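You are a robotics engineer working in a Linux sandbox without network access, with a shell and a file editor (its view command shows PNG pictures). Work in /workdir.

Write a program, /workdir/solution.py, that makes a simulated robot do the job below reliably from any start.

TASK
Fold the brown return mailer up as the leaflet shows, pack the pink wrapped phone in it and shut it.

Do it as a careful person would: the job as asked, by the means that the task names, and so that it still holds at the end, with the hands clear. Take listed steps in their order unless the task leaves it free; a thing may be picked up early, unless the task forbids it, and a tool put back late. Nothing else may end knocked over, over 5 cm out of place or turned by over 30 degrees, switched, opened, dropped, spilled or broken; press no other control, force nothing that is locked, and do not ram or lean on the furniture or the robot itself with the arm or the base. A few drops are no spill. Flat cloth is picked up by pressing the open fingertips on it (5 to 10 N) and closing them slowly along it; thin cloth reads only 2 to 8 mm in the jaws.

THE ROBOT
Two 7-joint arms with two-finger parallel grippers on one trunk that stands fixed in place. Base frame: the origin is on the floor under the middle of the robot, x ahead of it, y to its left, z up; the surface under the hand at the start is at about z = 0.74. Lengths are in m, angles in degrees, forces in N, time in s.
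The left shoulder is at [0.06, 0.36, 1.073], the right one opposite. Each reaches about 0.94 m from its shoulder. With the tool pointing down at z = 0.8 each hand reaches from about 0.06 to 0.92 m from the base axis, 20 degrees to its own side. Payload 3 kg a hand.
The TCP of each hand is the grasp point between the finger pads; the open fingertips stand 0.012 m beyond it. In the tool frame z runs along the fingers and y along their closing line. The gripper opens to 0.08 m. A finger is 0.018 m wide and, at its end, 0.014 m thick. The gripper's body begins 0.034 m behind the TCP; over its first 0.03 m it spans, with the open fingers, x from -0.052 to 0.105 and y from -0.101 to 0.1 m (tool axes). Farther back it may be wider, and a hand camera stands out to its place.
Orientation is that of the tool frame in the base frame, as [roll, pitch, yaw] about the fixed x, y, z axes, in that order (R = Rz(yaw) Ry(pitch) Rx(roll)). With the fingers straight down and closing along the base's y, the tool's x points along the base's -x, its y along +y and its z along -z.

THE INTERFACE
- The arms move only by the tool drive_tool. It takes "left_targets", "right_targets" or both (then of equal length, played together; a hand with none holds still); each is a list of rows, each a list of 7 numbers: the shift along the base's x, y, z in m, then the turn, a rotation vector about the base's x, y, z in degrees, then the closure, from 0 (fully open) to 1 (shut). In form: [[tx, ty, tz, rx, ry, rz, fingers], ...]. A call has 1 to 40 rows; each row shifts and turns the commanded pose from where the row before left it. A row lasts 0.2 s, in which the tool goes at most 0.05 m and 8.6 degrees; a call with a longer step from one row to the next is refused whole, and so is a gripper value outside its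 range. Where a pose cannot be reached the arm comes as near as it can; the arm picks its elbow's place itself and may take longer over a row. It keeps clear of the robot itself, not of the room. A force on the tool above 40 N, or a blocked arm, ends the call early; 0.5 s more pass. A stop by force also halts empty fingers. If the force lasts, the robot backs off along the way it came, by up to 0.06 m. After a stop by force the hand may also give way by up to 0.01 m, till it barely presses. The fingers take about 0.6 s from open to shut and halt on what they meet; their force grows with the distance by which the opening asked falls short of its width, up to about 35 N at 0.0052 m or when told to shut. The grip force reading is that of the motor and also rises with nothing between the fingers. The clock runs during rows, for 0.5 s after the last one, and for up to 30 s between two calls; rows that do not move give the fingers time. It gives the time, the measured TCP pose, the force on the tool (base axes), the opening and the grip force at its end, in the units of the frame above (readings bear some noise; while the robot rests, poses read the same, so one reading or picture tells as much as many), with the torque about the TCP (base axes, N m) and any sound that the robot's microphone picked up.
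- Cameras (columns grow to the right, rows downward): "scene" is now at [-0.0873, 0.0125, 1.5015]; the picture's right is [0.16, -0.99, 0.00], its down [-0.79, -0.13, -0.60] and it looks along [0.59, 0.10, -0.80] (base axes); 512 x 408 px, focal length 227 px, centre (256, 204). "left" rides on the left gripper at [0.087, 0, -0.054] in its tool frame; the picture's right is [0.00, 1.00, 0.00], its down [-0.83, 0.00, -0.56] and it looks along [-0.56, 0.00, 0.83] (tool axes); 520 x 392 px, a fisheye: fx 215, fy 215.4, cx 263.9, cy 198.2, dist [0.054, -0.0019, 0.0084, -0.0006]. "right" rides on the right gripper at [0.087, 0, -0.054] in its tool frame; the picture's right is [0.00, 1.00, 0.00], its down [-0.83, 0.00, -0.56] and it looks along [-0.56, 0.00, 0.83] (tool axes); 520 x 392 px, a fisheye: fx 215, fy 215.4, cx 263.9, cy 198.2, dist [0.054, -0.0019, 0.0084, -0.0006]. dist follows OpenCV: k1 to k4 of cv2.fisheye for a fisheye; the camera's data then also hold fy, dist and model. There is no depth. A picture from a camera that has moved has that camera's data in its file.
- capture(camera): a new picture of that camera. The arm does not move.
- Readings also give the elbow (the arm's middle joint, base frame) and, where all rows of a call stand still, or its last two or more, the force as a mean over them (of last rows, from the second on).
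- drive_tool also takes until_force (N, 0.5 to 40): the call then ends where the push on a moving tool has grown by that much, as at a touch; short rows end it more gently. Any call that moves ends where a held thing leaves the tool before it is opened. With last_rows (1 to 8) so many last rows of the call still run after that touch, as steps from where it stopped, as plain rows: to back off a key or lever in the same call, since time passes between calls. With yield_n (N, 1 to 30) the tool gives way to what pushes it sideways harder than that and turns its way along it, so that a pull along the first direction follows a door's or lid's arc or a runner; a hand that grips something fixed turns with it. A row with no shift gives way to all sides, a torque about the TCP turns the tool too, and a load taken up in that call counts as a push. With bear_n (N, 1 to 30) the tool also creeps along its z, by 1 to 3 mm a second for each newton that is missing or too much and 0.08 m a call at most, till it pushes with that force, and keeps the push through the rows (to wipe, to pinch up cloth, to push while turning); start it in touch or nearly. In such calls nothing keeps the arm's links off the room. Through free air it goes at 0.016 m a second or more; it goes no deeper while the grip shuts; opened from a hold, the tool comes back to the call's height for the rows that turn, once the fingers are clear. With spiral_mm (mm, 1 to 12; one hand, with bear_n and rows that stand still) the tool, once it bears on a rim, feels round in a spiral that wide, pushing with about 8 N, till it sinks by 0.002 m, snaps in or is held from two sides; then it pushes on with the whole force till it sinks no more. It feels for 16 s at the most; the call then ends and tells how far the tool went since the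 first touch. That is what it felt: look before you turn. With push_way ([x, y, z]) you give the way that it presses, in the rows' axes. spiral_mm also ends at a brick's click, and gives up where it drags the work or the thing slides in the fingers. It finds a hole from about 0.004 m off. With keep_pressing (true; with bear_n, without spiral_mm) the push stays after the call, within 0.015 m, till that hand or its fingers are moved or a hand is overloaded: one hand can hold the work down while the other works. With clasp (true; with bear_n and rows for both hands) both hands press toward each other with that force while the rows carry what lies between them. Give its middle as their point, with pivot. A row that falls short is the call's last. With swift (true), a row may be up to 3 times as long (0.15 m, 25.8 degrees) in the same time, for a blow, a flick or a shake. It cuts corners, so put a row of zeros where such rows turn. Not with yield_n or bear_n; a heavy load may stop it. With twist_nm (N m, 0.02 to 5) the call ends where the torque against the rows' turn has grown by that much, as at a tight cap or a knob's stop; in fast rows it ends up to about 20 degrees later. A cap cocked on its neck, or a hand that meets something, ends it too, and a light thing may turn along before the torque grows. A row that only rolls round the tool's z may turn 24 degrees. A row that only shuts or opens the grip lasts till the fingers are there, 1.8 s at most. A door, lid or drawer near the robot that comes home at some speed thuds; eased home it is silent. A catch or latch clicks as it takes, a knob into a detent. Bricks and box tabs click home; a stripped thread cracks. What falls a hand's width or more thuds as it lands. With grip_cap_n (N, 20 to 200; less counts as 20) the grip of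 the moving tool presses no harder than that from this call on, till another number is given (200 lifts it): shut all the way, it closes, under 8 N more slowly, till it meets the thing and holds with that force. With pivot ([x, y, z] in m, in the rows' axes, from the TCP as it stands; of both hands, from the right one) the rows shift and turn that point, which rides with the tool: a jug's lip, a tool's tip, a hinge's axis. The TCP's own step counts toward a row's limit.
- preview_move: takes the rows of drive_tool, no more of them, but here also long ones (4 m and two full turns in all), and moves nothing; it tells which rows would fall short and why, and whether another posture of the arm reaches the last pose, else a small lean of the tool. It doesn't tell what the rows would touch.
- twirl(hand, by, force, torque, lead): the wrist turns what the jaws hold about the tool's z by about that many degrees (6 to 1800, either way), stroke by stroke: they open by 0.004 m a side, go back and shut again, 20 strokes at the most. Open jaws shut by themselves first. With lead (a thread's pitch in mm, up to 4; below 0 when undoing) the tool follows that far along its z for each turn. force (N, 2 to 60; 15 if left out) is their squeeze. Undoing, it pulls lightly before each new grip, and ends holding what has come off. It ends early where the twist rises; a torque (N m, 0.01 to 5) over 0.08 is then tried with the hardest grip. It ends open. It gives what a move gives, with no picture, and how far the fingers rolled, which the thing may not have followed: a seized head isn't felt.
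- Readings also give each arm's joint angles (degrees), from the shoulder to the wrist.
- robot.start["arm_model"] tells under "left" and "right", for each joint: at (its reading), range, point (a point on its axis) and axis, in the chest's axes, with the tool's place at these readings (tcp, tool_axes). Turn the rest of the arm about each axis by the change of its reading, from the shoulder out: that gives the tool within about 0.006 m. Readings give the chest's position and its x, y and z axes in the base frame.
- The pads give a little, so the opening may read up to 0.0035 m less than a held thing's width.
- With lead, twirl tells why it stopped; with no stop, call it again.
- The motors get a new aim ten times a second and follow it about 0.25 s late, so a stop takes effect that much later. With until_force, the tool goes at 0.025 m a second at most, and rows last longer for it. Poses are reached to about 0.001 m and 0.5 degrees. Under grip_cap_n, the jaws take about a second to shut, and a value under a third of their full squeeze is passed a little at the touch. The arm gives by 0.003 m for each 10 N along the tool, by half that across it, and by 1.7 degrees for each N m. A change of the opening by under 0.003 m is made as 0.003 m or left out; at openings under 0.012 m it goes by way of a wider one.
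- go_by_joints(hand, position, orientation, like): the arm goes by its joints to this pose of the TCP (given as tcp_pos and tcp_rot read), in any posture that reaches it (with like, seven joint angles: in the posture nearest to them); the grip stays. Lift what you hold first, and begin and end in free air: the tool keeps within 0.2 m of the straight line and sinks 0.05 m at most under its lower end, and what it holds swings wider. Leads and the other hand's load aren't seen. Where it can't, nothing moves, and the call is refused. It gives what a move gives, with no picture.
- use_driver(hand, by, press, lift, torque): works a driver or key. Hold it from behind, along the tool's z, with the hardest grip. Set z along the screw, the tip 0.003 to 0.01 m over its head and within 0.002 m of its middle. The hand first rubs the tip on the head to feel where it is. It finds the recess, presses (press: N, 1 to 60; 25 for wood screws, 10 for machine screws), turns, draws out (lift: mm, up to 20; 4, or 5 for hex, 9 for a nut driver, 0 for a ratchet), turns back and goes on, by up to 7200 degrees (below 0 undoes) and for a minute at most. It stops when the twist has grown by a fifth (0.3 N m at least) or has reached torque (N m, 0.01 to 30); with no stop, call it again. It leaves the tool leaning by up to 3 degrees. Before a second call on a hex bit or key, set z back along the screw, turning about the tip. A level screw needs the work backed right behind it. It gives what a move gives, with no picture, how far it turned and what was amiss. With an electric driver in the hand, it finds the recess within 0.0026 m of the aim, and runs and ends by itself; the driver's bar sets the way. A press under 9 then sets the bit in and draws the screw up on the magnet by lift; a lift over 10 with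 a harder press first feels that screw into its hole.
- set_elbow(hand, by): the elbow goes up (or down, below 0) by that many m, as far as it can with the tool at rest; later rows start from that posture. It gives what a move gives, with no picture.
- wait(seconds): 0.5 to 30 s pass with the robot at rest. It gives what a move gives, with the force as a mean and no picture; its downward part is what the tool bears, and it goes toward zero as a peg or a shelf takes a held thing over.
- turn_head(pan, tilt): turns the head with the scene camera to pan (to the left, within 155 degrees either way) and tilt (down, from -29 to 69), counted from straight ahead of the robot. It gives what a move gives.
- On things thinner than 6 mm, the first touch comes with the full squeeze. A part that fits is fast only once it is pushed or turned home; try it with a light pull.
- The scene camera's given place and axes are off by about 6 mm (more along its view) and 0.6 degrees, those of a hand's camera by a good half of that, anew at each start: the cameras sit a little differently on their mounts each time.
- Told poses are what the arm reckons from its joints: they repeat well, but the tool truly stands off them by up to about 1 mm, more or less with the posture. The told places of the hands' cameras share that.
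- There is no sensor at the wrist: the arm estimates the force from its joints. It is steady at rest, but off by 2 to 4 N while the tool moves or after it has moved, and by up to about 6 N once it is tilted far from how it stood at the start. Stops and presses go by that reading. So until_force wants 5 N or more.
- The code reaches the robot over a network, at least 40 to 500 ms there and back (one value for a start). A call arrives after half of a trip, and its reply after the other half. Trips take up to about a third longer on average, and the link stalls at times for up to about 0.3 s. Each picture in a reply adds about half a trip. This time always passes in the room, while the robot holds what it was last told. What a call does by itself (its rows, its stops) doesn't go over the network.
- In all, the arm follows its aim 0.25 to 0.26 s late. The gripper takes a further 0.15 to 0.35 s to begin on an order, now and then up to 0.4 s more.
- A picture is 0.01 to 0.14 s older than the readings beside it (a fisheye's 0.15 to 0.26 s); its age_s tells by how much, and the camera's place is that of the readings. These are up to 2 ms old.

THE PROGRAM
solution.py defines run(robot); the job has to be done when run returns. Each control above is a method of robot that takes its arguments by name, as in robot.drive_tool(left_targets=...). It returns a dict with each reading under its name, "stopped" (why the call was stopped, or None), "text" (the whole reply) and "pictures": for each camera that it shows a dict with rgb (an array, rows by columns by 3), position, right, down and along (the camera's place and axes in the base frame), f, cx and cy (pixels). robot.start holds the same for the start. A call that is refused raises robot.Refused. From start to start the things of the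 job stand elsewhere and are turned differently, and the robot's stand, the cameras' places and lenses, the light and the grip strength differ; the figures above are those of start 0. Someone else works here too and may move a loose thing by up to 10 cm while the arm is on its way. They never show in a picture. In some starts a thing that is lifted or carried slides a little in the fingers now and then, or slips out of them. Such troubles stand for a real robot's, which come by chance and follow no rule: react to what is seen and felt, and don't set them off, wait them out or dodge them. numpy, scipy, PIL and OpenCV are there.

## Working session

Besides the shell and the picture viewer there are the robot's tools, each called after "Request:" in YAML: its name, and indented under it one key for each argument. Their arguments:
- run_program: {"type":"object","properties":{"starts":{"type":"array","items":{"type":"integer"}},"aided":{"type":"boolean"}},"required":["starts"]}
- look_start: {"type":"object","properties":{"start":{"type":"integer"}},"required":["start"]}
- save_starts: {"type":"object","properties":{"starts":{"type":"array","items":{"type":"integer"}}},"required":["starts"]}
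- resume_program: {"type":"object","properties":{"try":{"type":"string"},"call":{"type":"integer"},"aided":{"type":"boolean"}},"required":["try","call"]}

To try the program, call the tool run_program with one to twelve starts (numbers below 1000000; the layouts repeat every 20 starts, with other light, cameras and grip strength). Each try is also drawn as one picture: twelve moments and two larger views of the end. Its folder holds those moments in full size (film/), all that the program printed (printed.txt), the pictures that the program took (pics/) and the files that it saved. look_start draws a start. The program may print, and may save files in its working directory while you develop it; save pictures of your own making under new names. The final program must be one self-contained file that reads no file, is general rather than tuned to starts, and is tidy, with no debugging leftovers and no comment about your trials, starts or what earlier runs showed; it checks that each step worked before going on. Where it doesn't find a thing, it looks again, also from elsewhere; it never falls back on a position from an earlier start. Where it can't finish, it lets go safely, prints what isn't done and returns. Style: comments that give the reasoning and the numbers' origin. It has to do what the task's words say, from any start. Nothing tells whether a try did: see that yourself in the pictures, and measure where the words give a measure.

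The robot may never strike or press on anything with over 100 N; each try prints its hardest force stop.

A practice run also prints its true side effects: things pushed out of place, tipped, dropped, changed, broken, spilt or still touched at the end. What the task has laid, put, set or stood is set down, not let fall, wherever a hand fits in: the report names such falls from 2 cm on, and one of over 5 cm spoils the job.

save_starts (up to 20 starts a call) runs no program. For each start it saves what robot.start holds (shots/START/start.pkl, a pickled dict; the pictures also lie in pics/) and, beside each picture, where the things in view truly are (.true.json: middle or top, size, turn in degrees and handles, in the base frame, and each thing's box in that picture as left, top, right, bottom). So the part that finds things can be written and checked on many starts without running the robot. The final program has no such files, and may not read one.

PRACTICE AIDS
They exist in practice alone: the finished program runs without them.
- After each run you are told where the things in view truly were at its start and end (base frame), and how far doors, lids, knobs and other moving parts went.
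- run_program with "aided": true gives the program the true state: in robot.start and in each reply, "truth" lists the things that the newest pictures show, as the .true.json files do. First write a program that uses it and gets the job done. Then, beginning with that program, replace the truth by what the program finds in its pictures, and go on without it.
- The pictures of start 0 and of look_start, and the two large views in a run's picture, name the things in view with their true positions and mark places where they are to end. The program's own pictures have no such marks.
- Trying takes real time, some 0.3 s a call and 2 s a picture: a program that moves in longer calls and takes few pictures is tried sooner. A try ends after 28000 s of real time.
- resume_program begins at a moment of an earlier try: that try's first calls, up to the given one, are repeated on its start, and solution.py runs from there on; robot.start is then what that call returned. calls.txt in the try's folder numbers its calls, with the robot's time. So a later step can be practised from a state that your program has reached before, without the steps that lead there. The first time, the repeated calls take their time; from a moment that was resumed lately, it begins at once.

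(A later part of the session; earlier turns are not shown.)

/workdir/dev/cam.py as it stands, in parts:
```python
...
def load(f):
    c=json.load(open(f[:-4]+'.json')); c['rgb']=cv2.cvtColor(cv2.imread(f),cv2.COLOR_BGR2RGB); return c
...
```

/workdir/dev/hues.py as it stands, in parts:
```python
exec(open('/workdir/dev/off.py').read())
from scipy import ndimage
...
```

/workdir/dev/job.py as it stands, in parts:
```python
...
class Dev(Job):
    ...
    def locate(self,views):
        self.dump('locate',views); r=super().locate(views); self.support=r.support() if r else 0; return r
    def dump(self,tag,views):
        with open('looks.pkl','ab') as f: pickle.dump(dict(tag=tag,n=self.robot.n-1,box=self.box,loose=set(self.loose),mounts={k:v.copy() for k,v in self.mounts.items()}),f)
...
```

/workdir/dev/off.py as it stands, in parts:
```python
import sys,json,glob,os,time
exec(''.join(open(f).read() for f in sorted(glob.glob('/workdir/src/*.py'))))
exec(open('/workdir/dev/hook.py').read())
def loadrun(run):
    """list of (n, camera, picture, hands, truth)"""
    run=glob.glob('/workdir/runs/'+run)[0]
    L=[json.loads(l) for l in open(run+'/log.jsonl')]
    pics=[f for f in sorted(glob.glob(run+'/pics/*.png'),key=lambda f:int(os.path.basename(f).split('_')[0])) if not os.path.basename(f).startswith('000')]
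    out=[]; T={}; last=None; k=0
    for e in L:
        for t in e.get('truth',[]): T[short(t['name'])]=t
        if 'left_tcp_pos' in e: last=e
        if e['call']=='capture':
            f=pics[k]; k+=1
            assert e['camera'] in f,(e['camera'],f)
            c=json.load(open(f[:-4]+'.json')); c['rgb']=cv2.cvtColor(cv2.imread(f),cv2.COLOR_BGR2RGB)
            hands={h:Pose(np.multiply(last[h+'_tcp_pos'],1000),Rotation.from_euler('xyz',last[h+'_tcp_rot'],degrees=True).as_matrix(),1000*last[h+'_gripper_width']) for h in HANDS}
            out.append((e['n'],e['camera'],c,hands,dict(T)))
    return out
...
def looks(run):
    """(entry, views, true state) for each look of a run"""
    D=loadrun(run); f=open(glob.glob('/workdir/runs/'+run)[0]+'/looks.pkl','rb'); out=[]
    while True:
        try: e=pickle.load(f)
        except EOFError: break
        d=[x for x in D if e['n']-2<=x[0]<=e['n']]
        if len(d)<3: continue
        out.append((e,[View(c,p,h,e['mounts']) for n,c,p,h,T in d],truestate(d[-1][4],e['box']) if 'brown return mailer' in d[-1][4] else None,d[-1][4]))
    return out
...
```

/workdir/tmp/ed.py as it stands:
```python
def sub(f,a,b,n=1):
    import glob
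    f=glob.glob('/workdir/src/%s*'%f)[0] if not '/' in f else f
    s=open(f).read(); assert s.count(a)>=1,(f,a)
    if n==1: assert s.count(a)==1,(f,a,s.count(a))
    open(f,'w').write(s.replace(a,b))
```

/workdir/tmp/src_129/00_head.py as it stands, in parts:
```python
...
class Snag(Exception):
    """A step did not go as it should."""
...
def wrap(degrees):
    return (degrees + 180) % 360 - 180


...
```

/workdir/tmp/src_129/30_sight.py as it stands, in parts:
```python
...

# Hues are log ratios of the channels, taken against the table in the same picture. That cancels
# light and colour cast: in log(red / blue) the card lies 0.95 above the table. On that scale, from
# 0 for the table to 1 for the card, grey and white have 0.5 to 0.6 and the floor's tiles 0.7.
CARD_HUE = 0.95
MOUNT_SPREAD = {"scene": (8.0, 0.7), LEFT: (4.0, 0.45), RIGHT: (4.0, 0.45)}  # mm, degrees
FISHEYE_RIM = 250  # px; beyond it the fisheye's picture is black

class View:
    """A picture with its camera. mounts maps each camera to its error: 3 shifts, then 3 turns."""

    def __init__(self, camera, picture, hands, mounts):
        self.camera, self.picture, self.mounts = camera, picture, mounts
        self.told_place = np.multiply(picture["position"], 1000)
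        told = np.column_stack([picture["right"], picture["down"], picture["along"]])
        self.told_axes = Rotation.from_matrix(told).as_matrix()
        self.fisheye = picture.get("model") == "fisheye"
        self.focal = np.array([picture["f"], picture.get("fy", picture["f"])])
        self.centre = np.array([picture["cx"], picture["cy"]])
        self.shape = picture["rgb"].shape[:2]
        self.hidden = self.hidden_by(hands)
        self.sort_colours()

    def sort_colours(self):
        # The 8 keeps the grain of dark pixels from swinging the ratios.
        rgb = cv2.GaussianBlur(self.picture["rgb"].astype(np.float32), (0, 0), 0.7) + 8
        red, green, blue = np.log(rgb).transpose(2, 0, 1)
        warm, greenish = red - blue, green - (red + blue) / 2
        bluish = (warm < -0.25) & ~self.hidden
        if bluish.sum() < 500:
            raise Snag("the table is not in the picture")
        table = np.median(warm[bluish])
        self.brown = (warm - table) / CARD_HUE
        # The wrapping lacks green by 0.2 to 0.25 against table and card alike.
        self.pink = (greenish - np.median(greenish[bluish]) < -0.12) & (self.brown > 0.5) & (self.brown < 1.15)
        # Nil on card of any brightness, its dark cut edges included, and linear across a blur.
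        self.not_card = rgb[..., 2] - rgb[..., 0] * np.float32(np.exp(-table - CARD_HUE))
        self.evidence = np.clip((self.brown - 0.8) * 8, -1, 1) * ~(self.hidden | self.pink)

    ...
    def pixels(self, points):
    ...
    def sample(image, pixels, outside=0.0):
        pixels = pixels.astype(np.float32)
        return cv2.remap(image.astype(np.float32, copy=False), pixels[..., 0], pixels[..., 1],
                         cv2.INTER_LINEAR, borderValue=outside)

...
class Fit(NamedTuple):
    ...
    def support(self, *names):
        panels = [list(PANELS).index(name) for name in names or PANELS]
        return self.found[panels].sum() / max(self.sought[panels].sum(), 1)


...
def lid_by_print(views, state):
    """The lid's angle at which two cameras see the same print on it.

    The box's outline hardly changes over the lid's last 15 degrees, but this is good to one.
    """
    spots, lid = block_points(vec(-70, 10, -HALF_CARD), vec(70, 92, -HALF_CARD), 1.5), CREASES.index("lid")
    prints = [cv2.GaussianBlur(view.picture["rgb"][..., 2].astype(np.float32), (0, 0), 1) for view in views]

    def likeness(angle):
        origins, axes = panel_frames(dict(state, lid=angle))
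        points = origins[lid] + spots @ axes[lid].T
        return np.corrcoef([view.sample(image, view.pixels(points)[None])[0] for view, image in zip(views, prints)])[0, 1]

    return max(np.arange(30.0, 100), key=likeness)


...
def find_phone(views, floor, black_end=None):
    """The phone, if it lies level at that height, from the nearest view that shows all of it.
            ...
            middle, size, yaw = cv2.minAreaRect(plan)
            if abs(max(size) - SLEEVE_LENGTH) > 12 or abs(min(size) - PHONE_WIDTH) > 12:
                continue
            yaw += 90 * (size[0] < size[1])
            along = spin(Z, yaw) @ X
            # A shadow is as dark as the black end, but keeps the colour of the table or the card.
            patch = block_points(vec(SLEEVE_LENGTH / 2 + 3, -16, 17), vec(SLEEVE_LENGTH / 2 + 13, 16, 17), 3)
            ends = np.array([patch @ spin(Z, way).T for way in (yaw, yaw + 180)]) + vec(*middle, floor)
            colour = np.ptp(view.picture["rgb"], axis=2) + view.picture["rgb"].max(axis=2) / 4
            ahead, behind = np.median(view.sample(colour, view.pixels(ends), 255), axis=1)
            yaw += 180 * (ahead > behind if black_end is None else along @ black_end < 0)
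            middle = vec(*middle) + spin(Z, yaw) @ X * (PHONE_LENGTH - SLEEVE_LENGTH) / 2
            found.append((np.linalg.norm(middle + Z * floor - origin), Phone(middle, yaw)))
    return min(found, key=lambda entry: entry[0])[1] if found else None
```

```bash
cd /workdir; export OMP_NUM_THREADS=1; python3 - <<'E'
exec(open('/workdir/tmp/ed.py').read())
sub('30','''# Hues are log ratios of the channels, taken against the table in the same picture. That cancels
# light and colour cast: in log(red / blue) the card lies 0.95 above the table. On that scale, from
# 0 for the table to 1 for the card, grey and white have 0.5 to 0.6 and the floor's tiles 0.7.
CARD_HUE = 0.95
''','''# Each picture is scaled so that the table has its colour in neutral light, which cancels brightness
# and colour cast. In log(red / blue) the card then lies 0.95 above the table. On that scale, from
# 0 for the table to 1 for the card, grey and white have 0.5 to 0.6 and the floor's tiles 0.7.
TABLE_COLOUR = np.float32([75, 104, 132])
CARD_HUE = 0.95
''')
sub('30','''class View:
    """A picture with its camera.''','''def hues(rgb):
    """Red against blue, and green against both. The 8 keeps the grain of dark pixels from swinging them."""
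    red, green, blue = np.moveaxis(np.log(rgb + 8), -1, 0)
    return red - blue, green - (red + blue) / 2


def balanced(rgb):
    """The table is the bluest thing in the room, by 0.5 in hue, and fills over 1% of any picture."""
    soft = cv2.GaussianBlur(rgb.astype(np.float32), (0, 0), 0.7)
    lit = soft[soft[..., 2] >= 0.3 * np.percentile(soft[..., 2], 90)]  # black has no hue to go by
    warm = hues(lit)[0]
    return rgb * (TABLE_COLOUR / np.median(lit[warm < np.percentile(warm, 1) + 0.3], axis=0).clip(1))


class View:
    """A picture with its camera.''')
sub('30','''        self.shape = picture["rgb"].shape[:2]
''','''        self.rgb = balanced(picture["rgb"])
        self.shape = self.rgb.shape[:2]
''')
sub('30','''        # The 8 keeps the grain of dark pixels from swinging the ratios.
        rgb = cv2.GaussianBlur(self.picture["rgb"].astype(np.float32), (0, 0), 0.7) + 8
        red, green, blue = np.log(rgb).transpose(2, 0, 1)
        warm, greenish = red - blue, green - (red + blue) / 2
        bluish = (warm < -0.25) & ~self.hidden
        if bluish.sum() < 500:
            raise Snag("the table is not in the picture")
        table = np.median(warm[bluish])
        self.brown = (warm - table) / CARD_HUE
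        # The wrapping lacks green by 0.2 to 0.25 against table and card alike.
        self.pink = (greenish - np.median(greenish[bluish]) < -0.12) & (self.brown > 0.5) & (self.brown < 1.15)
        # Nil on card of any brightness, its dark cut edges included, and linear across a blur.
        self.not_card = rgb[..., 2] - rgb[..., 0] * np.float32(np.exp(-table - CARD_HUE))
''','''        rgb = cv2.GaussianBlur(self.rgb, (0, 0), 0.7)
        (warm, greenish), (table_warm, table_greenish) = hues(rgb), hues(TABLE_COLOUR)
        self.brown = (warm - table_warm) / CARD_HUE
        # The wrapping lacks green by 0.2 to 0.25 against table and card alike.
        self.pink = (greenish - table_greenish < -0.12) & (self.brown > 0.5) & (self.brown < 1.15)
        # Nil on card of any brightness, its dark cut edges included, and linear across a blur.
        self.not_card = rgb[..., 2] + 8 - (rgb[..., 0] + 8) * np.float32(np.exp(-table_warm - CARD_HUE))
''')
sub('30','''    prints = [cv2.GaussianBlur(view.picture["rgb"][..., 2].astype(np.float32), (0, 0), 1) for view in views]''','''    prints = [cv2.GaussianBlur(view.rgb[..., 2], (0, 0), 1) for view in views]''')
sub('30','''        return np.corrcoef([view.sample(image, view.pixels(points)[None])[0] for view, image in zip(views, prints)])[0, 1]''','''        seen = [view.sample(image, view.pixels(points)[None])[0] for view, image in zip(views, prints)]
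        return np.corrcoef(seen)[0, 1]''')
sub('30','''np.ptp(view.picture["rgb"], axis=2) + view.picture["rgb"].max(axis=2) / 4''','''np.ptp(view.rgb, axis=2) + view.rgb.max(axis=2) / 4''')
E
cat > dev/wbtest.py <<'E'
import sys
OLD=sys.argv[1]=='old'
src=open('/workdir/dev/off.py').read()
if OLD: src=src.replace("/workdir/src/*.py","/workdir/tmp/src_129/*.py")
exec(src)
G={'plain':(1,1,1),'warm':(1.25,1,.8),'cold':(.82,1,1.2),'dark':(.6,.6,.6),'green':(.92,1.1,.92)}[sys.argv[2]]
class W(Watch):
    def __init__(s): pass
res=[];ph=[]
for run in sys.argv[3:]:
    D=loadrun(run); f=open(glob.glob('/workdir/runs/'+run)[0]+'/looks.pkl','rb')
    while True:
        try: e=pickle.load(f)
        except EOFError: break
        d=[x for x in D if e['n']-2<=x[0]<=e['n']]
        if len(d)<3: continue
        vs=[View(c,dict(p,rgb=np.clip(p['rgb']*np.array(G),0,255).astype(np.uint8)),h,e['mounts']) for n,c,p,h,T in d]
        w=W(); w.box=e['box']; w.loose=set(e.get('loose',[]))
        r=w.locate(vs)
        p=find_phone(vs,e['box']['z'])
        res.append((run,e['n'],r and r.state,r and r.support(),p and (p.middle,p.yaw)))
pickle.dump(res,open('/workdir/tmp/wb_%s_%s.pkl'%(sys.argv[1],sys.argv[2]),'wb'))
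print(sys.argv[1:3],len(res))
E
sed -n 28,40p dev/job.py | cut -c1-220
R="130_start203 130_start206 108_start41 108_start44 108_start45 108_start46 107_start55 107_start59"
time (python3 dev/wbtest.py old plain $R & python3 dev/wbtest.py new plain $R; wait)
```

```text
            if CHEAT and (apart(b,t)>4 or max(abs(b[k]-t[k]) for k in CREASES)>8): self.believe(t); self.loose.clear(); print('   cheat')
        else: print('  look n%d t%.0f'%(self.robot.n-1,self.arms.reply['t']),fi([b[k] for k in PLACE]),'s%.2f'%self.support,' '.join('%s=%d'%(TN[k],round(b[k])) for k in CREASES if k in loose))
        if TRACE: print('   ',jt(self.arms))
        self.snap()
    support=0
    def locate(self,views):
        self.dump('locate',views); r=super().locate(views); self.support=r.support() if r else 0; return r
    def dump(self,tag,views):
        with open('looks.pkl','ab') as f: pickle.dump(dict(tag=tag,n=self.robot.n-1,box=self.box,loose=set(self.loose),mounts={k:v.copy() for k,v in self.mounts.items()}),f)
    def approach(self,targets,**kw):
        b=self.box
        try: super().approach(targets,**kw)
        finally: self.dump('approach',self.views)
['old', 'plain'] 222
['new', 'plain'] 222
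real	1m58.472s
user	3m45.772s
sys	0m0.852s
```

```bash
cd /workdir; export OMP_NUM_THREADS=1; R="130_start203 130_start206 108_start41 108_start44 108_start45 108_start46 107_start55 107_start59"
(python3 dev/wbtest.py new warm $R & python3 dev/wbtest.py new cold $R; wait); (python3 dev/wbtest.py new dark $R & python3 dev/wbtest.py new green $R; wait)
cat > dev/wbcmp.py <<'E'
import pickle,numpy as np
A=pickle.load(open('tmp/wb_old_plain.pkl','rb'))
for k in ('plain','warm','cold','dark','green'):
    B=pickle.load(open(f'tmp/wb_new_{k}.pkl','rb')); d=[];an=[];lost=won=0;pl=pw=0;pd=[];sup=[];big=[]
    for a,b in zip(A,B):
        if a[2] and b[2]:
            d.append(max(np.hypot(a[2]['x']-b[2]['x'],a[2]['y']-b[2]['y']),3*abs(a[2]['yaw']-b[2]['yaw'])))
            dd={c:abs(a[2][c]-b[2][c]) for c in a[2] if c not in('x','y','z','yaw')}; c=max(dd,key=dd.get); an.append(dd[c]); sup.append(b[3]-a[3])
            if dd[c]>8: big.append((a[0][4:],a[1],c,round(a[2][c]),round(b[2][c])))
        elif a[2]: lost+=1
        elif b[2]: won+=1
        if a[4] and b[4]: pd.append((np.linalg.norm(a[4][0]-b[4][0]),abs((a[4][1]-b[4][1]+180)%360-180)))
        elif a[4]: pl+=1
        elif b[4]: pw+=1
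    print(k,'pose',np.percentile(d,[50,95,100]).round(2),'ang',np.percentile(an,[50,95,100]).round(1),'sup',np.percentile(sup,[0,50,100]).round(3),'lost',lost,'won',won,'| phone',len(pd),np.max(pd,0).round(1),'lost',pl,'won',pw,big)
E
python3 dev/wbcmp.py
```

```text
['new', 'warm'] 222
['new', 'cold'] 222
['new', 'dark'] 222
['new', 'green'] 222
plain pose [0.01 0.07 0.87] ang [ 0.   0.3 12. ] sup [-0.016 -0.     0.021] lost 0 won 0 | phone 86 [ 16. 180.] lost 0 won 0 [('start41', 159, 'back ear -1', -11, 1), ('start44', 137, 'back ear -1', -3, -11)]
warm pose [0.02 0.1  0.88] ang [ 0.1  0.5 12.1] sup [-0.016 -0.     0.021] lost 0 won 0 | phone 86 [ 16. 180.] lost 0 won 0 [('start41', 159, 'back ear -1', -11, 1)]
cold pose [0.01 0.08 0.88] ang [0.  0.4 8.1] sup [-0.013  0.     0.024] lost 0 won 0 | phone 86 [ 16. 180.] lost 0 won 0 [('start44', 137, 'back ear -1', -3, -11)]
dark pose [0.02 0.09 0.88] ang [0.1 0.5 8.1] sup [-0.018 -0.     0.026] lost 0 won 0 | phone 86 [ 16. 180.] lost 0 won 0 [('start44', 137, 'back ear -1', -3, -11)]
green pose [0.02 0.1  0.44] ang [ 0.1  0.4 11.7] sup [-0.028 -0.     0.022] lost 0 won 0 | phone 85 [ 16. 180.] lost 1 won 1 [('start41', 159, 'back ear -1', -11, 1), ('start44', 137, 'back ear -1', -3, -11)]
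```

```bash
cd /workdir; export OMP_NUM_THREADS=1; cat > tmp/c.py <<'E'
exec(open('/workdir/dev/off.py').read())
A=pickle.load(open('tmp/wb_old_plain.pkl','rb'))
cache={}
def tru(run,n):
    if run not in cache: cache[run]=loadrun(run)
    T=[x for x in cache[run] if x[0]<=n][-1][4]
    return T.get('pink wrapped phone'),T.get('brown return mailer')
for k in ('plain','warm','cold','dark','green'):
    B=pickle.load(open(f'tmp/wb_new_{k}.pkl','rb'))
    for a,b in zip(A,B):
        if a[4] and b[4] and abs(wrap(a[4][1]-b[4][1]))>20:
            t,m=tru(a[0],a[1]); print(k,a[0],a[1],'old',round(wrap(a[4][1])),'new',round(wrap(b[4][1])),t and (t['yaw'],t['centre']),'box',round(a[2]['x']),round(a[2]['y']))
E
python3 tmp/c.py; grep -n "find_phone" src/*.py | cut -c1-170
```

```text
plain 107_start59 276 old 128 new -52 (120.0, [0.579, -0.203, 0.751]) box 486 147
warm 108_start45 67 old 149 new -31 (150.0, [0.605, -0.248, 0.751]) box 393 107
warm 107_start59 276 old 128 new -52 (120.0, [0.579, -0.203, 0.751]) box 486 147
cold 107_start59 276 old 128 new -52 (120.0, [0.579, -0.203, 0.751]) box 486 147
dark 107_start59 276 old 128 new -52 (120.0, [0.579, -0.203, 0.751]) box 486 147
green 107_start59 276 old 128 new -52 (120.0, [0.579, -0.203, 0.751]) box 486 147
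src/30_sight.py:294:def find_phone(views, floor, black_end=None):
src/60_watch.py:151:            self.phone = find_phone(views, height)
src/60_watch.py:199:                self.phone = find_phone(self.views, self.box["z"]) or self.phone
src/60_watch.py:208:            phone = find_phone(self.capture(), self.box["z"])
src/70_job.py:123:                seen = find_phone(self.capture([RIGHT]), self.box["z"])
src/70_job.py:429:            seen = find_phone(self.capture([RIGHT]), self.box["z"] + 2 * HALF_CARD, black_end)
```

```bash
cd /workdir; export OMP_NUM_THREADS=1; cat > tmp/c.py <<'E'
exec(open('/workdir/dev/off.py').read())
ims=[]
for run,n in (('107_start59',276),('108_start45',67)):
    D=loadrun(run); f=open('/workdir/runs/'+run+'/looks.pkl','rb')
    while True:
        e=pickle.load(f)
        if e['n']==n: break
    d=[x for x in D if n-2<=x[0]<=n]
    row=[]
    for _,c,p,h,T in d:
        v=View(c,p,h,e['mounts']); ph=find_phone([v],e['box']['z']); print(run,e['tag'],c,ph)
        t=T['pink wrapped phone']; px=v.pixels(np.multiply(t['centre'],1000)[None])[0]
        im=cv2.getRectSubPix(p['rgb'][...,::-1].copy(),(80,80),tuple(map(float,px))); row.append(cv2.resize(im,None,fx=4,fy=4,interpolation=cv2.INTER_CUBIC))
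    ims.append(np.hstack(row))
cv2.imwrite('tmp/v.png',np.vstack(ims))
E
python3 tmp/c.py; sed -n 105,150p src/70_job.py
```

```text
107_start59 locate scene Phone(middle=array([ 579.5, -201.1,    0. ]), yaw=np.float64(118.59653663635254))
107_start59 locate left Phone(middle=array([ 594.6, -219.3,    0. ]), yaw=np.float64(307.9346694946289))
107_start59 locate right None
108_start45 approach scene Phone(middle=array([ 608.8, -248.8,    0. ]), yaw=np.float64(150.30897903442383))
108_start45 approach left None
108_start45 approach right None
        place = plan_parking(self.table, self.phone, swept)
        held = self.pick_phone(far=True)
        turn = spin(Z, place.yaw - np.degrees(np.arctan2(held.R[1, 0], held.R[0, 0])))
        self.arms.set_frame(0, 0, 0)
        held = held.moved(-self.phone.middle).turned(turn).moved(place.middle)
        self.lay_phone([held.moved(Z * PHONE_LIFT)], held)
        self.phone = place
        self.believe(self.box)
        return True

    def pick_phone(self, far=False):
        """Returns the pose, in the base frame, at which the jaws shut; with far, it may lean."""
        arms = self.arms
        arms.set_frame(0, 0, 0)
        try:
            for _ in range(4):
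                grasp = grasping(self.phone, spin(Z, 235) @ X)  # the camera toward the robot or its right
                self.fly({RIGHT: grasp.moved(Z * 75)})
                seen = find_phone(self.capture([RIGHT]), self.box["z"])
                if seen is None:
                    self.phone = self.seek_phone()
                    continue
                moved = np.linalg.norm(seen.middle - self.phone.middle) + abs(wrap(2 * (seen.yaw - self.phone.yaw))) / 2
                self.phone = seen
                if moved < 10:
                    break
            else:
                raise Snag("the phone does not stay where it was seen")
            if not far and not within_easy_reach(self.phone):
                raise Snag("the phone has been moved far out")
            grasp = grasping(self.phone, grasp.R[:, 0])
            if np.linalg.norm(self.phone.middle - vec(self.box["x"], self.box["y"])) < 180:
                grasp = grasp.jaws(PHONE_WIDTH + 10)  # wide open, a finger's thick root would land on a wall
            arms.go(RIGHT, [grasp.moved(Z * 25).slow(25), grasp.slow(6)])
            if arms.actual(RIGHT).p[2] > grasp.p[2] + 4:
                raise Snag("a finger has come down on the phone")
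            arms.grip(RIGHT, 0)
            if not self.holds_phone():
                raise Snag("the phone is not in the jaws")
            arms.go(RIGHT, [grasp.jaws(0).moved(Z * PHONE_LIFT).slow(10)])
            return grasp.jaws(0)
        finally:
            self.believe(self.box)

    def holds_phone(self):
        return abs(self.arms.width(RIGHT) - PHONE_WIDTH) < 8
```

View /workdir/tmp/v.png

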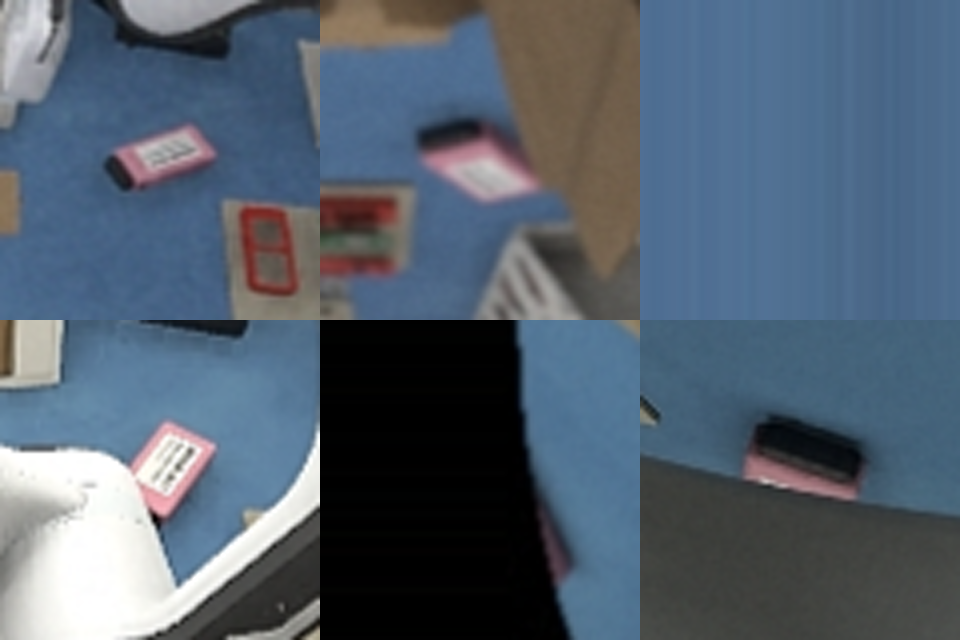

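```bash
cd /workdir; cat runs/131_start213/printed.txt runs/131_start219/printed.txt; head -5 runs/131_start213/calls.txt | cut -c1-200; for r in 213 219; do grep -n -i -B6 -A3 "stop\|force" runs/131_start$r/calls.txt | cut -c1-150 | head -30; done; sed -n 1,104p src/70_job.py
```

```text
Trying again to raise the front wall: stopped in row 19 (left hand): the force on the tool passed its limit at 40 N (the readings are from after the stop); the commanded pose is now the measured one
The mailer is folded, with the phone in it, and shut.
Trying again to bring the box to a spot with room for the lid: stopped in row 1 (left hand): the force on the tool passed its limit at 40 N (the readings are from after the stop); the commanded pose is now the measured one
The mailer is folded, with the phone in it, and shut.
1 1.8 s drive_tool
2 5.3 s drive_tool
3 6.5 s turn_head
4 6.7 s capture
5 6.9 s capture
# ---------------------------------------------------------------------------------------------
# The job
# ---------------------------------------------------------------------------------------------

PRISE_PUSH = 6.0  # so far past the edge that the pinned blank slips a little, which caps the force
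# Card springs back: a crease bent to 124 degrees keeps 62, one held at 149 for 15 s keeps 87.
WALL_PRESS = 153  # the arm gives by the rest; a crease stiffens past 135, so that part goes slowly
WALL_HOLD_TIME = 15
PHONE_LIFT = 32  # over the trays, and no higher, in case the phone slips
PACKED = Phone(vec(0, 0, 2 * HALF_CARD), 0)  # 10 mm off the middle, a wing would land on it


def ears_of(side):
    return [named("front ear", side), named("back ear", side)]


def strips_of(side):
    return [named(part, side) for part in ("outer", "top", "inner")]


class Job(Watch):
    def __init__(self, robot):
        super().__init__(robot)
        self.undone = "find the mailer and the phone"
        self.spots = []  # (needs, origin) of the stretches of work still to come
        self.latched = set()  # the sides whose tab was heard to click

    def run(self):
        self.until("find the mailer and the phone", lambda: self.spots, self.plan, look=False)
        self.until("slide the blank to a free spot", self.in_place, self.slide, tries=12)
        self.until("raise the front wall", lambda: self.box["front"] > 78, self.raise_front)
        self.until("raise the back wall", lambda: self.box["back"] > 78, self.raise_back)
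        self.spots.pop(0)
        self.until("turn the box to face the robot", self.in_place, self.turn)
        for side in SIDES:
            self.until("fold the ears in", lambda: min(self.box[ear] for ear in ears_of(side)) > 72,
                       lambda: self.fold_ears(side))
        for side in SIDES:
            self.until("roll the side walls over", lambda: self.side_done(side), lambda: self.fold_side(side))
        self.until("pack the phone", self.packed, self.pack, tries=6)
        self.spots.pop(0)
        self.until("bring the box to a spot with room for the lid", self.in_place, self.bring)
        for side in SIDES:
            self.until("fold the lid's wings", lambda: self.wing_done(side), lambda: self.fold_wing(side))
        self.until("shut the lid", self.shut, self.close)

    def until(self, what, done, step, tries=4, look=True):
        """Do a step and look at the result, till it is as it should be."""
        self.undone = what
        for _ in range(tries):
            if done():
                return
            try:
                step()
            except (Snag, self.robot.Refused) as snag:
                print(f"Trying again to {what}: {snag}")
                self.let_go()
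            if look:
                self.look()
        if not done():
            raise Snag("it does not work after several tries")

    def let_go(self):
        """Loosen the jaws, draw the fingers straight back and rise, from whatever they were at."""
        arms = self.arms
        for hand in HANDS:
            for _ in range(2):
                try:
                    arms.resync(hand)
                    if arms.aimed(hand).p[2] < TRAVEL - 5:
                        arms.grip(hand, min(arms.width(hand) + 14, OPEN))
                        back = arms.aimed(hand).backed(55).slow(12)
                        arms.go(hand, [back, back.at_least(TRAVEL).slow(25)])
                    break
                except Snag:
                    continue

    # Getting things into place

    def plan(self):
        self.survey()
        # Where the arms have room on all sides and reach best.
        self.spots = [self.table.best_spot([wall_needs()], vec(450, 110)),
                      self.table.best_spot([side_needs(-90), side_needs(-97)], vec(465, 60)),
                      self.table.best_spot([lid_needs()], vec(430, 90))]

    def goal(self):
        needs, origin = self.spots[0]
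        return dict(x=origin[0], y=origin[1], yaw=needs.yaw)

    def in_place(self):
        return apart(self.box, self.goal()) < 15

    def clear_phone(self, way=()):
        """Move the phone if it lies where card or fingers will go, or too far out for an upright
        hand. Tells whether it did."""
        swept = [BLANK @ spin(Z, yaw).T + vec(x, y) for x, y, yaw in way]
        for needs, origin in self.spots:
            points = needs.points()
            swept.append(points[points[:, 2] < PHONE_HEIGHT + 15] + origin)
        swept = np.vstack(swept)
        gap = self.table.distance_from(swept)[self.table.index(self.phone.outline())].min()
        if gap > 20 and within_easy_reach(self.phone):
            return False
```

```bash
cd /workdir; sed -n 150,330p src/70_job.py
```

```text
        return abs(self.arms.width(RIGHT) - PHONE_WIDTH) < 8

    def lay_phone(self, way, place):
        """Carry the phone that way to its place; if the arm can't, back to where it lay."""
        arms = self.arms
        way = [pose.slow(20) for pose in (arms.aimed(RIGHT), *way)]
        try:
            arms.go(RIGHT, way[1:])
        except Snag:
            if self.holds_phone():
                corners = np.array([pose.p for pose in way])
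                off = np.linalg.norm(corners - arms.aimed(RIGHT).p, axis=1)
                passed = np.argmin(off[:-1] + off[1:] - np.linalg.norm(np.diff(corners, axis=0), axis=1))
                arms.go(RIGHT, way[passed::-1])
                self.set_phone_down(way[0].moved(-PHONE_LIFT * Z))
            raise
        if not self.holds_phone():
            raise Snag("the phone has slipped out of the jaws")
        self.set_phone_down(place)

    def set_phone_down(self, place):
        arms = self.arms
        arms.go(RIGHT, [place.moved(Z * 8).slow(10), place.slow(3)])
        arms.grip(RIGHT, PHONE_WIDTH + 7)
        arms.go(RIGHT, [arms.aimed(RIGHT).moved(Z * 50).slow(10)])

    def slide(self):
        """Cage the flat blank between both hands' fingertips, without squeezing it, and slide it."""
        cage, first_part, way = plan_slide(self.table, self.box, self.spots[0][1])
        if self.clear_phone(way):
            return
        corners = corners_of(cage, self.box["yaw"])

        def caging(yaw, gap=1):
            return {hand: in_corner(corner, yaw, gap) for hand, corner in corners.items()}

        self.approach({hand: pose.moved(Z * 70) for hand, pose in caging(self.box["yaw"], 5).items()})
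        self.arms.move({hand: descent(pose) for hand, pose in caging(self.box["yaw"], 5).items()})
        self.carry(caging, first_part, 6, 1.5)
        self.arms.move({hand: [pose.slow(3), pose.moved(Z * 40)] for hand, pose in caging(self.box["yaw"], 5).items()})

    def turn(self):
        """Lead the box by the top of its upright lid."""
        if self.clear_phone():
            return
        top = on_panel(self.box, "tuck", 0, TUCK_DEPTH)
        pinch = Pose(top - 8 * Z, upright(X), 50)
        self.rest([LEFT])
        self.approach({RIGHT: pinch.moved(Z * 45)})
        self.arms.go(RIGHT, [pinch.slow(15)])
        self.arms.grip(RIGHT, 0)
        self.lead(RIGHT, 15)
        self.arms.grip(RIGHT, 50)
        self.arms.go(RIGHT, [self.arms.aimed(RIGHT).moved(Z * 45)])

    def lead(self, hand, lift):
        """Turn the box and slide it to its spot with the hand that holds it, that end off the table."""
        held, (x, y, yaw) = self.arms.aimed(hand), self.goal().values()
        self.arms.go(hand, [held.moved(Z * lift).slow(5)])
        self.carry(lambda _: {hand: held.moved(Z * lift)}, [(self.box["x"], self.box["y"], yaw), (x, y, yaw)], 10, 6)
        self.arms.go(hand, [held.slow(4)])

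    # The front and back walls

    def prise(self):
        """No finger gets under flat card. So the front edge is prised up, about the back crease,
        till that crease keeps a bend that leaves the edge in the air.

        If the edge slips off early, the small bend sets it higher on the pad the second time.
        """
        arms = self.arms
        for _ in range(2):
            arms.go(RIGHT, descent(prising(0, -6), 40))
            slack = arms.width(RIGHT)
            arms.go(RIGHT, [prising(0, 0).slow(3), prising(0, PRISE_PUSH).slow(1.5)]
                    + [prising(angle, PRISE_PUSH) for angle in (0, 1, 3, *range(6, 43, 6))])
            held = arms.width(RIGHT) > slack + 0.7  # the edge pushes the jaws open by 1 to 2 mm
            arms.go(RIGHT, [prising(*at) for at in ((37, PRISE_PUSH), (31, 5.5), (25, 4.5), (20, 3), (17, 0), (17, -12))])
            if held:
                break
        self.crept(3.5 * Y)

    def raise_front(self):
        if apart(self.box, self.goal()) > 35:
            return self.slide()
        if self.clear_phone():
            return
        arms, begun = self.arms, self.box["front"]
        near, hold, pin = (holding(22, y, Y, 24, 64) for y in (-12, 26, 82))
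        edge, start = prising(0, -6), max(22, begun - 12)
        self.approach({LEFT: pin.moved(Z * 60), RIGHT: edge.moved(Z * 60)})
        self.expect({"front": 87, "base": 10, "back": 0, **{named("front ear", side): -10 for side in SIDES}})
        if begun < 18:
            arms.go(LEFT, pinning(pin))
            self.prise()
            start, ramp = 26, on_front(22).moved(2.5 * Y)  # the edge lands well up the fingers
            arms.go(RIGHT, descent(ramp.moved(-25 * Y)) + [ramp.slow(8)])
            arms.go(LEFT, [pin.moved(Z * 11).slow(5), pin.moved(Z * 42)] + pinning(near, 26))
        else:
            arms.go(RIGHT, descent(on_front(start).moved(-25 * Y), 60))
            arms.go(LEFT, pinning(near, 60))
            arms.go(RIGHT, [on_front(start).slow(8)])
        # While the wall is low it would lever the base up, so the base is held near it at first.
        arms.go(RIGHT, [on_front(angle) for angle in (*steps(start, 84, 6), *steps(84, 34, 8))])
        arms.go(LEFT, [near.moved(Z * 11).slow(5), near.moved(Z * 22)] + pinning(hold, 13))
        arms.go(RIGHT, [on_front(angle) for angle in (*steps(34, 134, 6), *steps(134, WALL_PRESS, 1.5))])
        arms.wait(WALL_HOLD_TIME)
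        arms.go(RIGHT, [on_front(angle) for angle in steps(WALL_PRESS, 70, 7)] + [on_front(70).moved(vec(0, -20, 40))])
        arms.go(LEFT, [hold.moved(Z * 11).slow(5), hold.moved(vec(0, 60, 60))])

    def raise_back(self):
        arms, begun = self.arms, self.box["back"] + self.box["base"]
        start = max(5.5, begun - (3 if begun < 30 else 10))
        behind = on_back(start).moved(25 * Y)
        self.approach({LEFT: behind.moved(Z * 60), RIGHT: BACK_HOLD.moved(Z * 90)}, right=-10)
        self.expect({"back": 87, "base": 0, "lid": 0, "tuck": 0, **{named("wing", side): 0 for side in SIDES},
                     **{named("back ear", side): -10 for side in SIDES}})
        arms.move({LEFT: descent(behind), RIGHT: pinning(BACK_HOLD)})
        arms.go(LEFT, [on_back(start).slow(8)] + [on_back(angle) for angle in steps(start, 125, 5)])
        # The fingers slide down to the wall itself, lest the lid's crease give way instead.
        down = zip(range(128, 144, 3), (96, 84, 72, 60, 48, 38))
        arms.go(LEFT, [on_back(*at) for at in down] + [on_back(angle, 35) for angle in steps(143, WALL_PRESS, 1.5)])
        arms.wait(WALL_HOLD_TIME)
        up = zip(range(148, 81, -6), (36, 38, 42, 48, 56, 66, 78, 92, 108, 126, 146, 165))
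        arms.go(LEFT, [on_back(*at) for at in up] + [on_back(80).moved(vec(0, 20, 30))])
        arms.go(RIGHT, [BACK_HOLD.moved(Z * 11).slow(5), BACK_HOLD.moved(vec(-20, 0, 60))])

    # The ears and the side walls

    def fold_ears(self, side):
        if apart(self.box, self.goal()) > 35:
            return self.turn()
        if self.clear_phone():
            return
        arms, worker, holder = self.arms, hand_at(side), hand_at(-side)
        walls = {-1: self.box["front"], 1: self.box["back"]}
        ears = dict(zip(walls, (self.box[ear] for ear in ears_of(side))))
        hold, aside = ear_hold(side), past_ear(side, -1, 60, 0).moved(vec(0, 35, 100))
        self.approach({worker: aside, holder: hold.moved(Z * 100)}, right=0 if worker == RIGHT else 35)
        self.expect({**dict.fromkeys(ears_of(side), 85), "front": 80, "back": 80})
        arms.go(holder, pinning(hold, 60))
        # A finger sweeps an ear round and in, till it keeps about 60 degrees.
        round_and_in = ((33, 10), (28, 28), (17, 43), (0, 46), (-11, 46), (20, 46))
        flat = [wall for wall in walls if ears[wall] < 45]
        if flat:
            clear = at_ear(side, -1, 58, 0, 85).moved(vec(side * 20, -20, 90))
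            arms.go(worker, [clear])
            for wall in flat:
                behind = min(-17, EAR_LENGTH * sin(ears[wall]) - 9)
                arms.go(worker, [at_ear(side, wall, 58, behind, walls[wall])], still=3)
                arms.go(worker, [at_ear(side, wall, 33, behind, walls[wall])]
                        + [at_ear(side, wall, *at, walls[wall]).slow(10) for at in round_and_in]
                        + [at_ear(side, wall, 58, 46, walls[wall])])
            arms.go(worker, [clear, aside])
        # One finger then presses it back almost onto its wall, so that it keeps a right angle.
        arms.go(worker, [past_ear(side, -1, 34, 20).moved(Z * 40)])
        for wall in walls:
            arms.go(worker, [past_ear(side, wall, 34, 20)]
                    + [past_ear(side, wall, *at).slow(10) for at in ((0, 24), (-18, 25), (-28, 16), (-31, 8))], still=2)
            arms.go(worker, [past_ear(side, wall, *at).slow(12) for at in ((-22, 22), (0, 26), (34, 24))])
        arms.move({worker: [past_ear(side, 1, 64, 44).moved(Z * 100)],
                   holder: [hold.moved(Z * 11).slow(5), hold.moved(Z * 70), hold.moved(vec(-60 * side, -30, 130))]})

    def side_done(self, side):
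        return side in self.latched and self.box[named("outer", side)] > 80

    def fold_side(self, side):
        if apart(self.box, self.goal()) > 35:
            return self.turn()
        if self.clear_phone():
            return
        arms, worker, holder = self.arms, hand_at(side), hand_at(-side)
        outward, (begun, *curl) = side * X, (self.box[strip] for strip in strips_of(side))
        pinch, ramp = on_front_wall(-56 * side, 27, 27, 48), under_side(side, 16)
        self.approach({holder: pinch.moved(vec(-30 * side, -10, 110)), worker: ramp.moved(40 * outward + 100 * Z)},
                      right=30 if worker == RIGHT else 45)
        self.expect({**dict.fromkeys(strips_of(side), 90), "front": 88, "back": 88, "lid": 0})
        arms.go(holder, [pinch.moved(Z * 35), pinch.slow(12)])
        arms.grip(holder, 0)
        pinch = pinch.jaws(0)
        if begun < 15:
```

```bash
cd /workdir; sed -n 330,560p src/70_job.py; cat rs.sh; cat mk.sh
```

```text
        if begun < 15:
            # Tipped back by its front wall, the box lifts the side flap off the table; a sloping
            # finger goes under the flap, and the box is set down again.
            arms.go(worker, descent(ramp.moved(25 * outward)))
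            tipped = [pinch.turned(spin(X, -angle), vec(0, HALF_WIDTH + 1)) for angle in (0, 1, 2, 4, 8, 14, 20, 26)]
            arms.go(holder, tipped)
            arms.go(worker, [ramp.slow(8)])
            arms.go(holder, tipped[::-1] + [pinch.moved(-1.5 * Z).slow(0.8)])
            arms.go(worker, [under_side(side, angle) for angle in (19, *range(24, 66, 5), 58, 50, 42, 34)]
                    + [under_side(side, 34).moved(30 * outward + 10 * Z)])
        if not self.latched:
            self.straighten_back(side)
        self.roll_over(side, curled=sum(curl) > 45)
        arms.grip(holder, 40)
        arms.go(holder, [arms.aimed(holder).backed(45).slow(15)])

    def straighten_back(self, side):
        """The ears have pushed the back wall out; a push on the lid brings it upright again."""
        arms, hand = self.arms, hand_at(side)
        arms.go(hand, [arms.aimed(hand).at_least(TRAVEL), behind_lid(side, 135, 205), behind_lid(side, 135, 162),
                       behind_lid(side, 38, 162).slow(15)], still=1)
        arms.go(hand, [behind_lid(side, 75, 162), behind_lid(side, 75, 205), behind_lid(side, 0, 205).moved(side * 140 * X)])

    def roll_over(self, side, curled):
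        arms, hand, clicks = self.arms, hand_at(side), self.arms.clicks
        first = righting_side(side, 130, 26) if curled else raising_side(side, 26)
        arms.go(hand, [first.moved(vec(30 * side, 0, 70 if curled else 40)), first.moved(side * 15 * X)])
        if curled:
            # A flap that has sprung back would land on the ears. So the outer finger rights it, and
            # the hand leans till the inner finger is over the inner strip.
            way = ((110, 28), (95, 34), (95, 41, 28), *((95, 41, 28, width) for width in range(74, 41, -8)),
                   (95, 40, 14, 41), (96, 38, 0, 38))
            arms.go(hand, [righting_side(side, *at).slow(6) for at in way])
        else:
            arms.go(hand, [raising_side(side, angle) for angle in (26, *steps(26, 90, 6))]
                    + [rolling_side(side, angle) for angle in range(10, 91, 10)])
        # Astride the wall, the inner finger takes the inner strip down and draws it to the wall.
        arms.go(hand, [astride_side(side, 59, 38, 38 if curled else 44).slow(5), astride_side(side, 61, 26, 36).slow(5)])
        for x, height in ((66, 18), (70.5, 13.5), (75, 10.5), (79, 8.5)):
            arms.go(hand, [astride_side(side, x, height, 95.5 - x).slow(4)], still=1)
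        # The tab takes its slot only within a millimetre, so the jaws narrow by halves of one.
        for width in np.arange(11.5, 8.4, -0.5):
            if arms.clicks > clicks:
                break
            arms.go(hand, [astride_side(side, 90.2 - 8, 12, 16)], still=1)
            arms.go(hand, [astride_side(side, 90.2 - width / 2, height, width) for height in (12, 12, 12, 10, 8)], still=1)
        arms.grip(hand, 26)
        arms.go(hand, [arms.aimed(hand).moved(Z * 58).slow(10)])
        # A press of about 20 N on the ridge seats the tab.
        ridge = touching(vec(96 * side, -8, RIDGE + HALF_CARD), upright(-Y), 0)
        arms.go(hand, [ridge.moved(Z * 14)], still=3)
        arms.go(hand, [ridge.moved(Z * 2).slow(6), ridge.moved(-8.5 * Z).slow(1.5)], still=1)
        arms.go(hand, [ridge.moved(Z * 22), ridge.moved(vec(80 * side, 0, 80))])
        if arms.clicks > clicks:
            self.latched.add(side)
            self.loose -= set(strips_of(side)[1:])

    # The phone and the lid

    def phone_offset(self):
        return self.arms.axes.T @ (self.phone.middle - self.arms.origin)

    def packed(self):
        """From aside the walls hide part of the phone, so that it seems up to 30 mm off."""
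        return (np.abs(self.phone_offset()[:2]) < (45, 28)).all()

    def take_front_wall(self, pose):
        self.approach({LEFT: pose.moved(Z * 70)})
        self.arms.go(LEFT, [pose.moved(Z * 35), pose.slow(12)])
        self.arms.grip(LEFT, 0)

    def pack(self):
        if apart(self.box, self.goal()) > 35:
            return self.bring()
        if not within_easy_reach(self.phone) and self.clear_phone():
            return
        arms = self.arms
        self.take_front_wall(STEADYING)
        camera = self.pick_phone().R[:, 0]
        black_end = arms.axes @ X * np.sign(camera @ spin(Z, self.phone.yaw) @ X)  # once it is packed
        # The hand is wider than the box: it comes in over the front wall and pushes the lid back.
        self.expect({"lid": -30})
        held, place = arms.aimed(RIGHT), on_phone(PACKED, X, 0)
        x, y, _ = held.p
        way = [held.moved(X * (240 - x))] if x < 230 and y > -80 else []  # clear of the box before it turns
        # It goes low and wide of the box, where it could be picked up again, and rises only at the
        # wall. Till it is down, it keeps 10 mm farther from the fingers on that wall.
        way += [place.moved(point) for point in ((230, -120, 29), (12, -120, 29), (12, -100, 55), (12, -40, 55),
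                                                 (10, 0, 55), (10, 0, 14))]
        self.lay_phone(way, place)
        self.centre_phone(place, black_end)
        arms.go(RIGHT, [place.jaws(None).moved(at).slow(15) for at in (vec(0, -60, 70), vec(120, -80, 120))])
        arms.grip(LEFT, 36)
        # The hand straightens as it rises, or its wrist would come too near its shoulder.
        arms.go(LEFT, [on_front_wall(x, lean, height, 36).slow(15) for x, lean, height in ((-60, 28, 58), (-110, 10, 90))])

    def centre_phone(self, place, black_end):
        """It may have slid in the jaws. They never come nearer to the other hand than at place."""
        for _ in range(2):
            seen = find_phone(self.capture([RIGHT]), self.box["z"] + 2 * HALF_CARD, black_end)
            self.phone = seen or self.phone
            off = self.phone_offset()[0] + 3  # its shaded end face, toward the camera, does not show pink
            if not seen or not self.packed() or abs(off) < 5:
                return
            grasp, place = place.moved(X * max(off, 0)), place.moved(X * max(-off, 0))
            self.arms.go(RIGHT, [grasp.jaws(None).moved(Z * 45), grasp.jaws(None).slow(6)])
            self.arms.grip(RIGHT, 0)
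            self.arms.go(RIGHT, [grasp.moved(Z * 8).slow(4)])
            self.set_phone_down(place)

    def bring(self):
        """Lead the open box by its front wall."""
        self.rest([RIGHT])
        self.take_front_wall(LEADING)
        offset, packed = self.phone_offset(), self.packed()
        self.lead(LEFT, 3)
        if packed:
            self.phone = Phone(self.arms.origin + self.arms.axes @ offset, self.box["yaw"])
        self.arms.grip(LEFT, 36)
        self.arms.go(LEFT, [LEADING.jaws(None).moved(Z * 45).slow(15)])

    def wing_done(self, side):
        """The wing is seen nearly edge on, so its angle is only good to 25 degrees."""
        return self.box[named("wing", side)] > 60 and (side != SIDES[-1] or self.box["tuck"] > 45)

    def fold_wing(self, side):
        """One hand holds the lid upright; the other folds the wing round and pinches it flat.

        While the last wing is pinched, the first hand is free to fold the tuck flap.
        """
        if apart(self.box, self.goal()) > 35:
            return self.bring()
        arms, worker, holder = self.arms, hand_at(side), hand_at(-side)
        lid = self.box["back"] + self.box["lid"] - 89
        with_tuck, wide = side == SIDES[-1], 60 if self.box["tuck"] < 20 else OPEN
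        behind = folding_wing(side, -20, 24)
        self.approach({holder: on_lid_top(side, lid, wide, 60), worker: behind.moved(vec(110 * side, -30, 40))})
        self.expect({named("wing", side): 95, "lid": -12, "tuck": 60 * with_tuck})
        arms.go(holder, [on_lid_top(side, lid, wide).slow(12)])
        arms.grip(holder, 0)
        arms.go(holder, [on_lid_top(side, angle, 0, -0.5) for angle in steps(lid, 0, 4)])
        # The finger's back pushes farther and farther out, so that the other finger clears the lid.
        round_to = [folding_wing(side, angle, np.interp(angle, (30, 50, 60, 90), (24, 27, 29, 40)))
                    for angle in range(-10, 91, 10)]
        arms.go(worker, [behind.moved(side * 40 * X), behind] + round_to
                + [folding_wing(side, angle, 26) for angle in range(100, 141, 10)] + [folding_wing(side, 145, 28, 30)]
                + [at_wing(side, vec(side * x, -out), width) for x, out, width in ((52, 15, 24), (50, 14, 19))])
        arms.grip(holder, 40)
        arms.go(holder, [on_lid_top(side, 0, 50, 50)])
        # Two seconds of pinching, in one call, make the wing keep 95 degrees; ten would make 103.
        pinch, eased = at_wing(side, vec(side * 50, -4.5), 6).jaws(0), at_wing(side, vec(side * 50, -15.5), 17)
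        pinching = [pinch] * 10 + [pinch.jaws(eased.w), eased]
        if with_tuck:
            self.fold_tuck(side, pinching)
        else:
            arms.go(worker, pinching)
        # The jaws open wider than the wing is long, or its edge would jam on the pad as that leaves.
        off = [at_wing(side, vec(side * x, -42), 72) for x in (50, 100, 150)]
        arms.go(worker, [off[0].slow(1.5), off[1].slow(12), off[2].moved(Z * 28)])

    def fold_tuck(self, side, pinching):
        """Round to where it will keep 60 degrees, while the other hand's pinch holds the lid."""
        hand, behind, free = hand_at(-side), folding_tuck(side, -35, 33), folding_tuck(side, 90.5, 31)
        self.arms.go(hand, [behind.moved(Z * 30), behind])
        round_to = ((0, 32), (25, 32), (48, 33), (68, 38), (90, 45), (103, 31), (115, 31), (125, 31))
        wait_for_jaws = [behind] * 3
        self.arms.move({hand: wait_for_jaws + [folding_tuck(side, *at) for at in round_to], hand_at(side): pinching})
        self.arms.go(hand, [folding_tuck(side, angle, 31) for angle in (115, 105, 95)]
                     + [free.moved(Z * 25), free.moved(Z * 70)])

    def shut(self):
        return self.box["back"] + self.box["lid"] > 179

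    def close(self):
        # Left to itself the lid springs back to 45 degrees; past 68 its tuck flap is in and holds it.
        if self.box["lid"] > 68:
            return self.press_lid()
        if apart(self.box, self.goal()) > 35 and self.box["lid"] < 10:
            return self.bring()
        arms, pusher, hook = self.arms, RIGHT, LEFT
        lid, tuck = self.box["back"] + self.box["lid"] - 89, self.box["tuck"]
        over = drawing_lid(lid, tuck, 10)
        self.rest([hook])
        if arms.rolled_over(pusher):
            self.start_afresh(pusher)
        self.approach({pusher: over.moved(Z * 50)}, right=-20)
        self.expect({"lid": 91, "tuck": 90, **{named("wing", side): 95 for side in SIDES}})
        arms.go(pusher, [over.slow(10)] + [drawing_lid(angle, tuck).slow(8) for angle in (lid, *steps(lid, 60, 5))])
        # The other hand takes the lid over; the pusher slides the box some 6 mm back against it.
        grip = hooking(hook, 30).moved(6 * Y)
        arms.go(hook, [grip.moved(vec(-160, 50, 160)), grip.moved(vec(-60, 50, 70)), grip.moved(vec(0, 30, 40)),
                       grip.moved(vec(0, 6, 6)), grip.slow(3)])
        self.crept(6 * Y)
        arms.move({pusher: [arms.aimed(pusher).moved(vec(0, -12, 8)), on_tuck(30, 45, 32)],
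                   hook: [hooking(hook, 30).moved(-1.5 * Z).slow(2)]})
        arms.go(pusher, [on_tuck(30, angle) for angle in (55, 65, 75, 85, 95, 102, 108, 112)])
        # The tuck flap, held bent past a right angle, goes in behind the front wall.
        for opening, y, z in ((26, -39, 61), (22, -41, 58), (18, -44, 57), (15, -46.5, 57)):
            arms.move({hook: [hooking(hook, opening).moved(-2 * Z).slow(2)], pusher: [before_tuck(vec(0, y, z)).slow(2)]})
        arms.go(pusher, [before_tuck(vec(0, -60, 60)).slow(5), before_tuck(vec(0, -120, 100))])
        home = hooking(hook, 0, 12, 72)
        arms.go(hook, [hooking(hook, *at).moved(-2.5 * Z).slow(3) for at in ((10, 28, 62), (5, 20, 66), (0, 12, 72))]
                + [home.moved(-4 * Z).slow(2)], still=2)
        arms.go(hook, [home.moved(vec(0, 3, 10)).slow(3), home.moved(vec(0, 3, 60))])

    def press_lid(self):
        """Straight down, which does not slide the box; 4 mm of overtravel make about 12 N."""
        home = touching(vec(0, -28, RIDGE), upright(X), 24)
        self.rest([LEFT])
        self.approach({RIGHT: home.moved(Z * 90)})
        self.expect({"lid": 91, "tuck": 90})
        self.arms.go(RIGHT, [home.moved(Z * 32), home.moved(-3 * Z).slow(1.5)], still=2)
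        self.arms.go(RIGHT, [home.moved(Z * 30).slow(8)])

#!/bin/bash
# usage: rs.sh run call "flags" [extra dev files] : builds a solution that resumes from runs/run/snap_call.pkl
cd /workdir
python3 - "$1" "$2" "$3" <<'P'
import sys,glob,zlib,base64
f=glob.glob('runs/%s*/snap_%s.pkl'%(sys.argv[1],sys.argv[2]))[0]
open('dev/c1.py','w').write('RESUME=(%s,"%s")\n%s\n'%(sys.argv[2],base64.b64encode(zlib.compress(open(f,'rb').read())).decode(),sys.argv[3]))
print(f)
P
shift 3
./mk.sh dev/job.py dev/c1.py "$@"
#!/bin/bash
# usage: mk.sh [devfile...]  : builds solution.py from src/ (+ dev hooks)
cd /workdir
if [ $# -eq 0 ]; then cat src/*.py > solution.py; else cat src/*.py dev/hook.py "$@" > solution.py; fi
python3 -m py_compile solution.py && echo built $(wc -l < solution.py)
```

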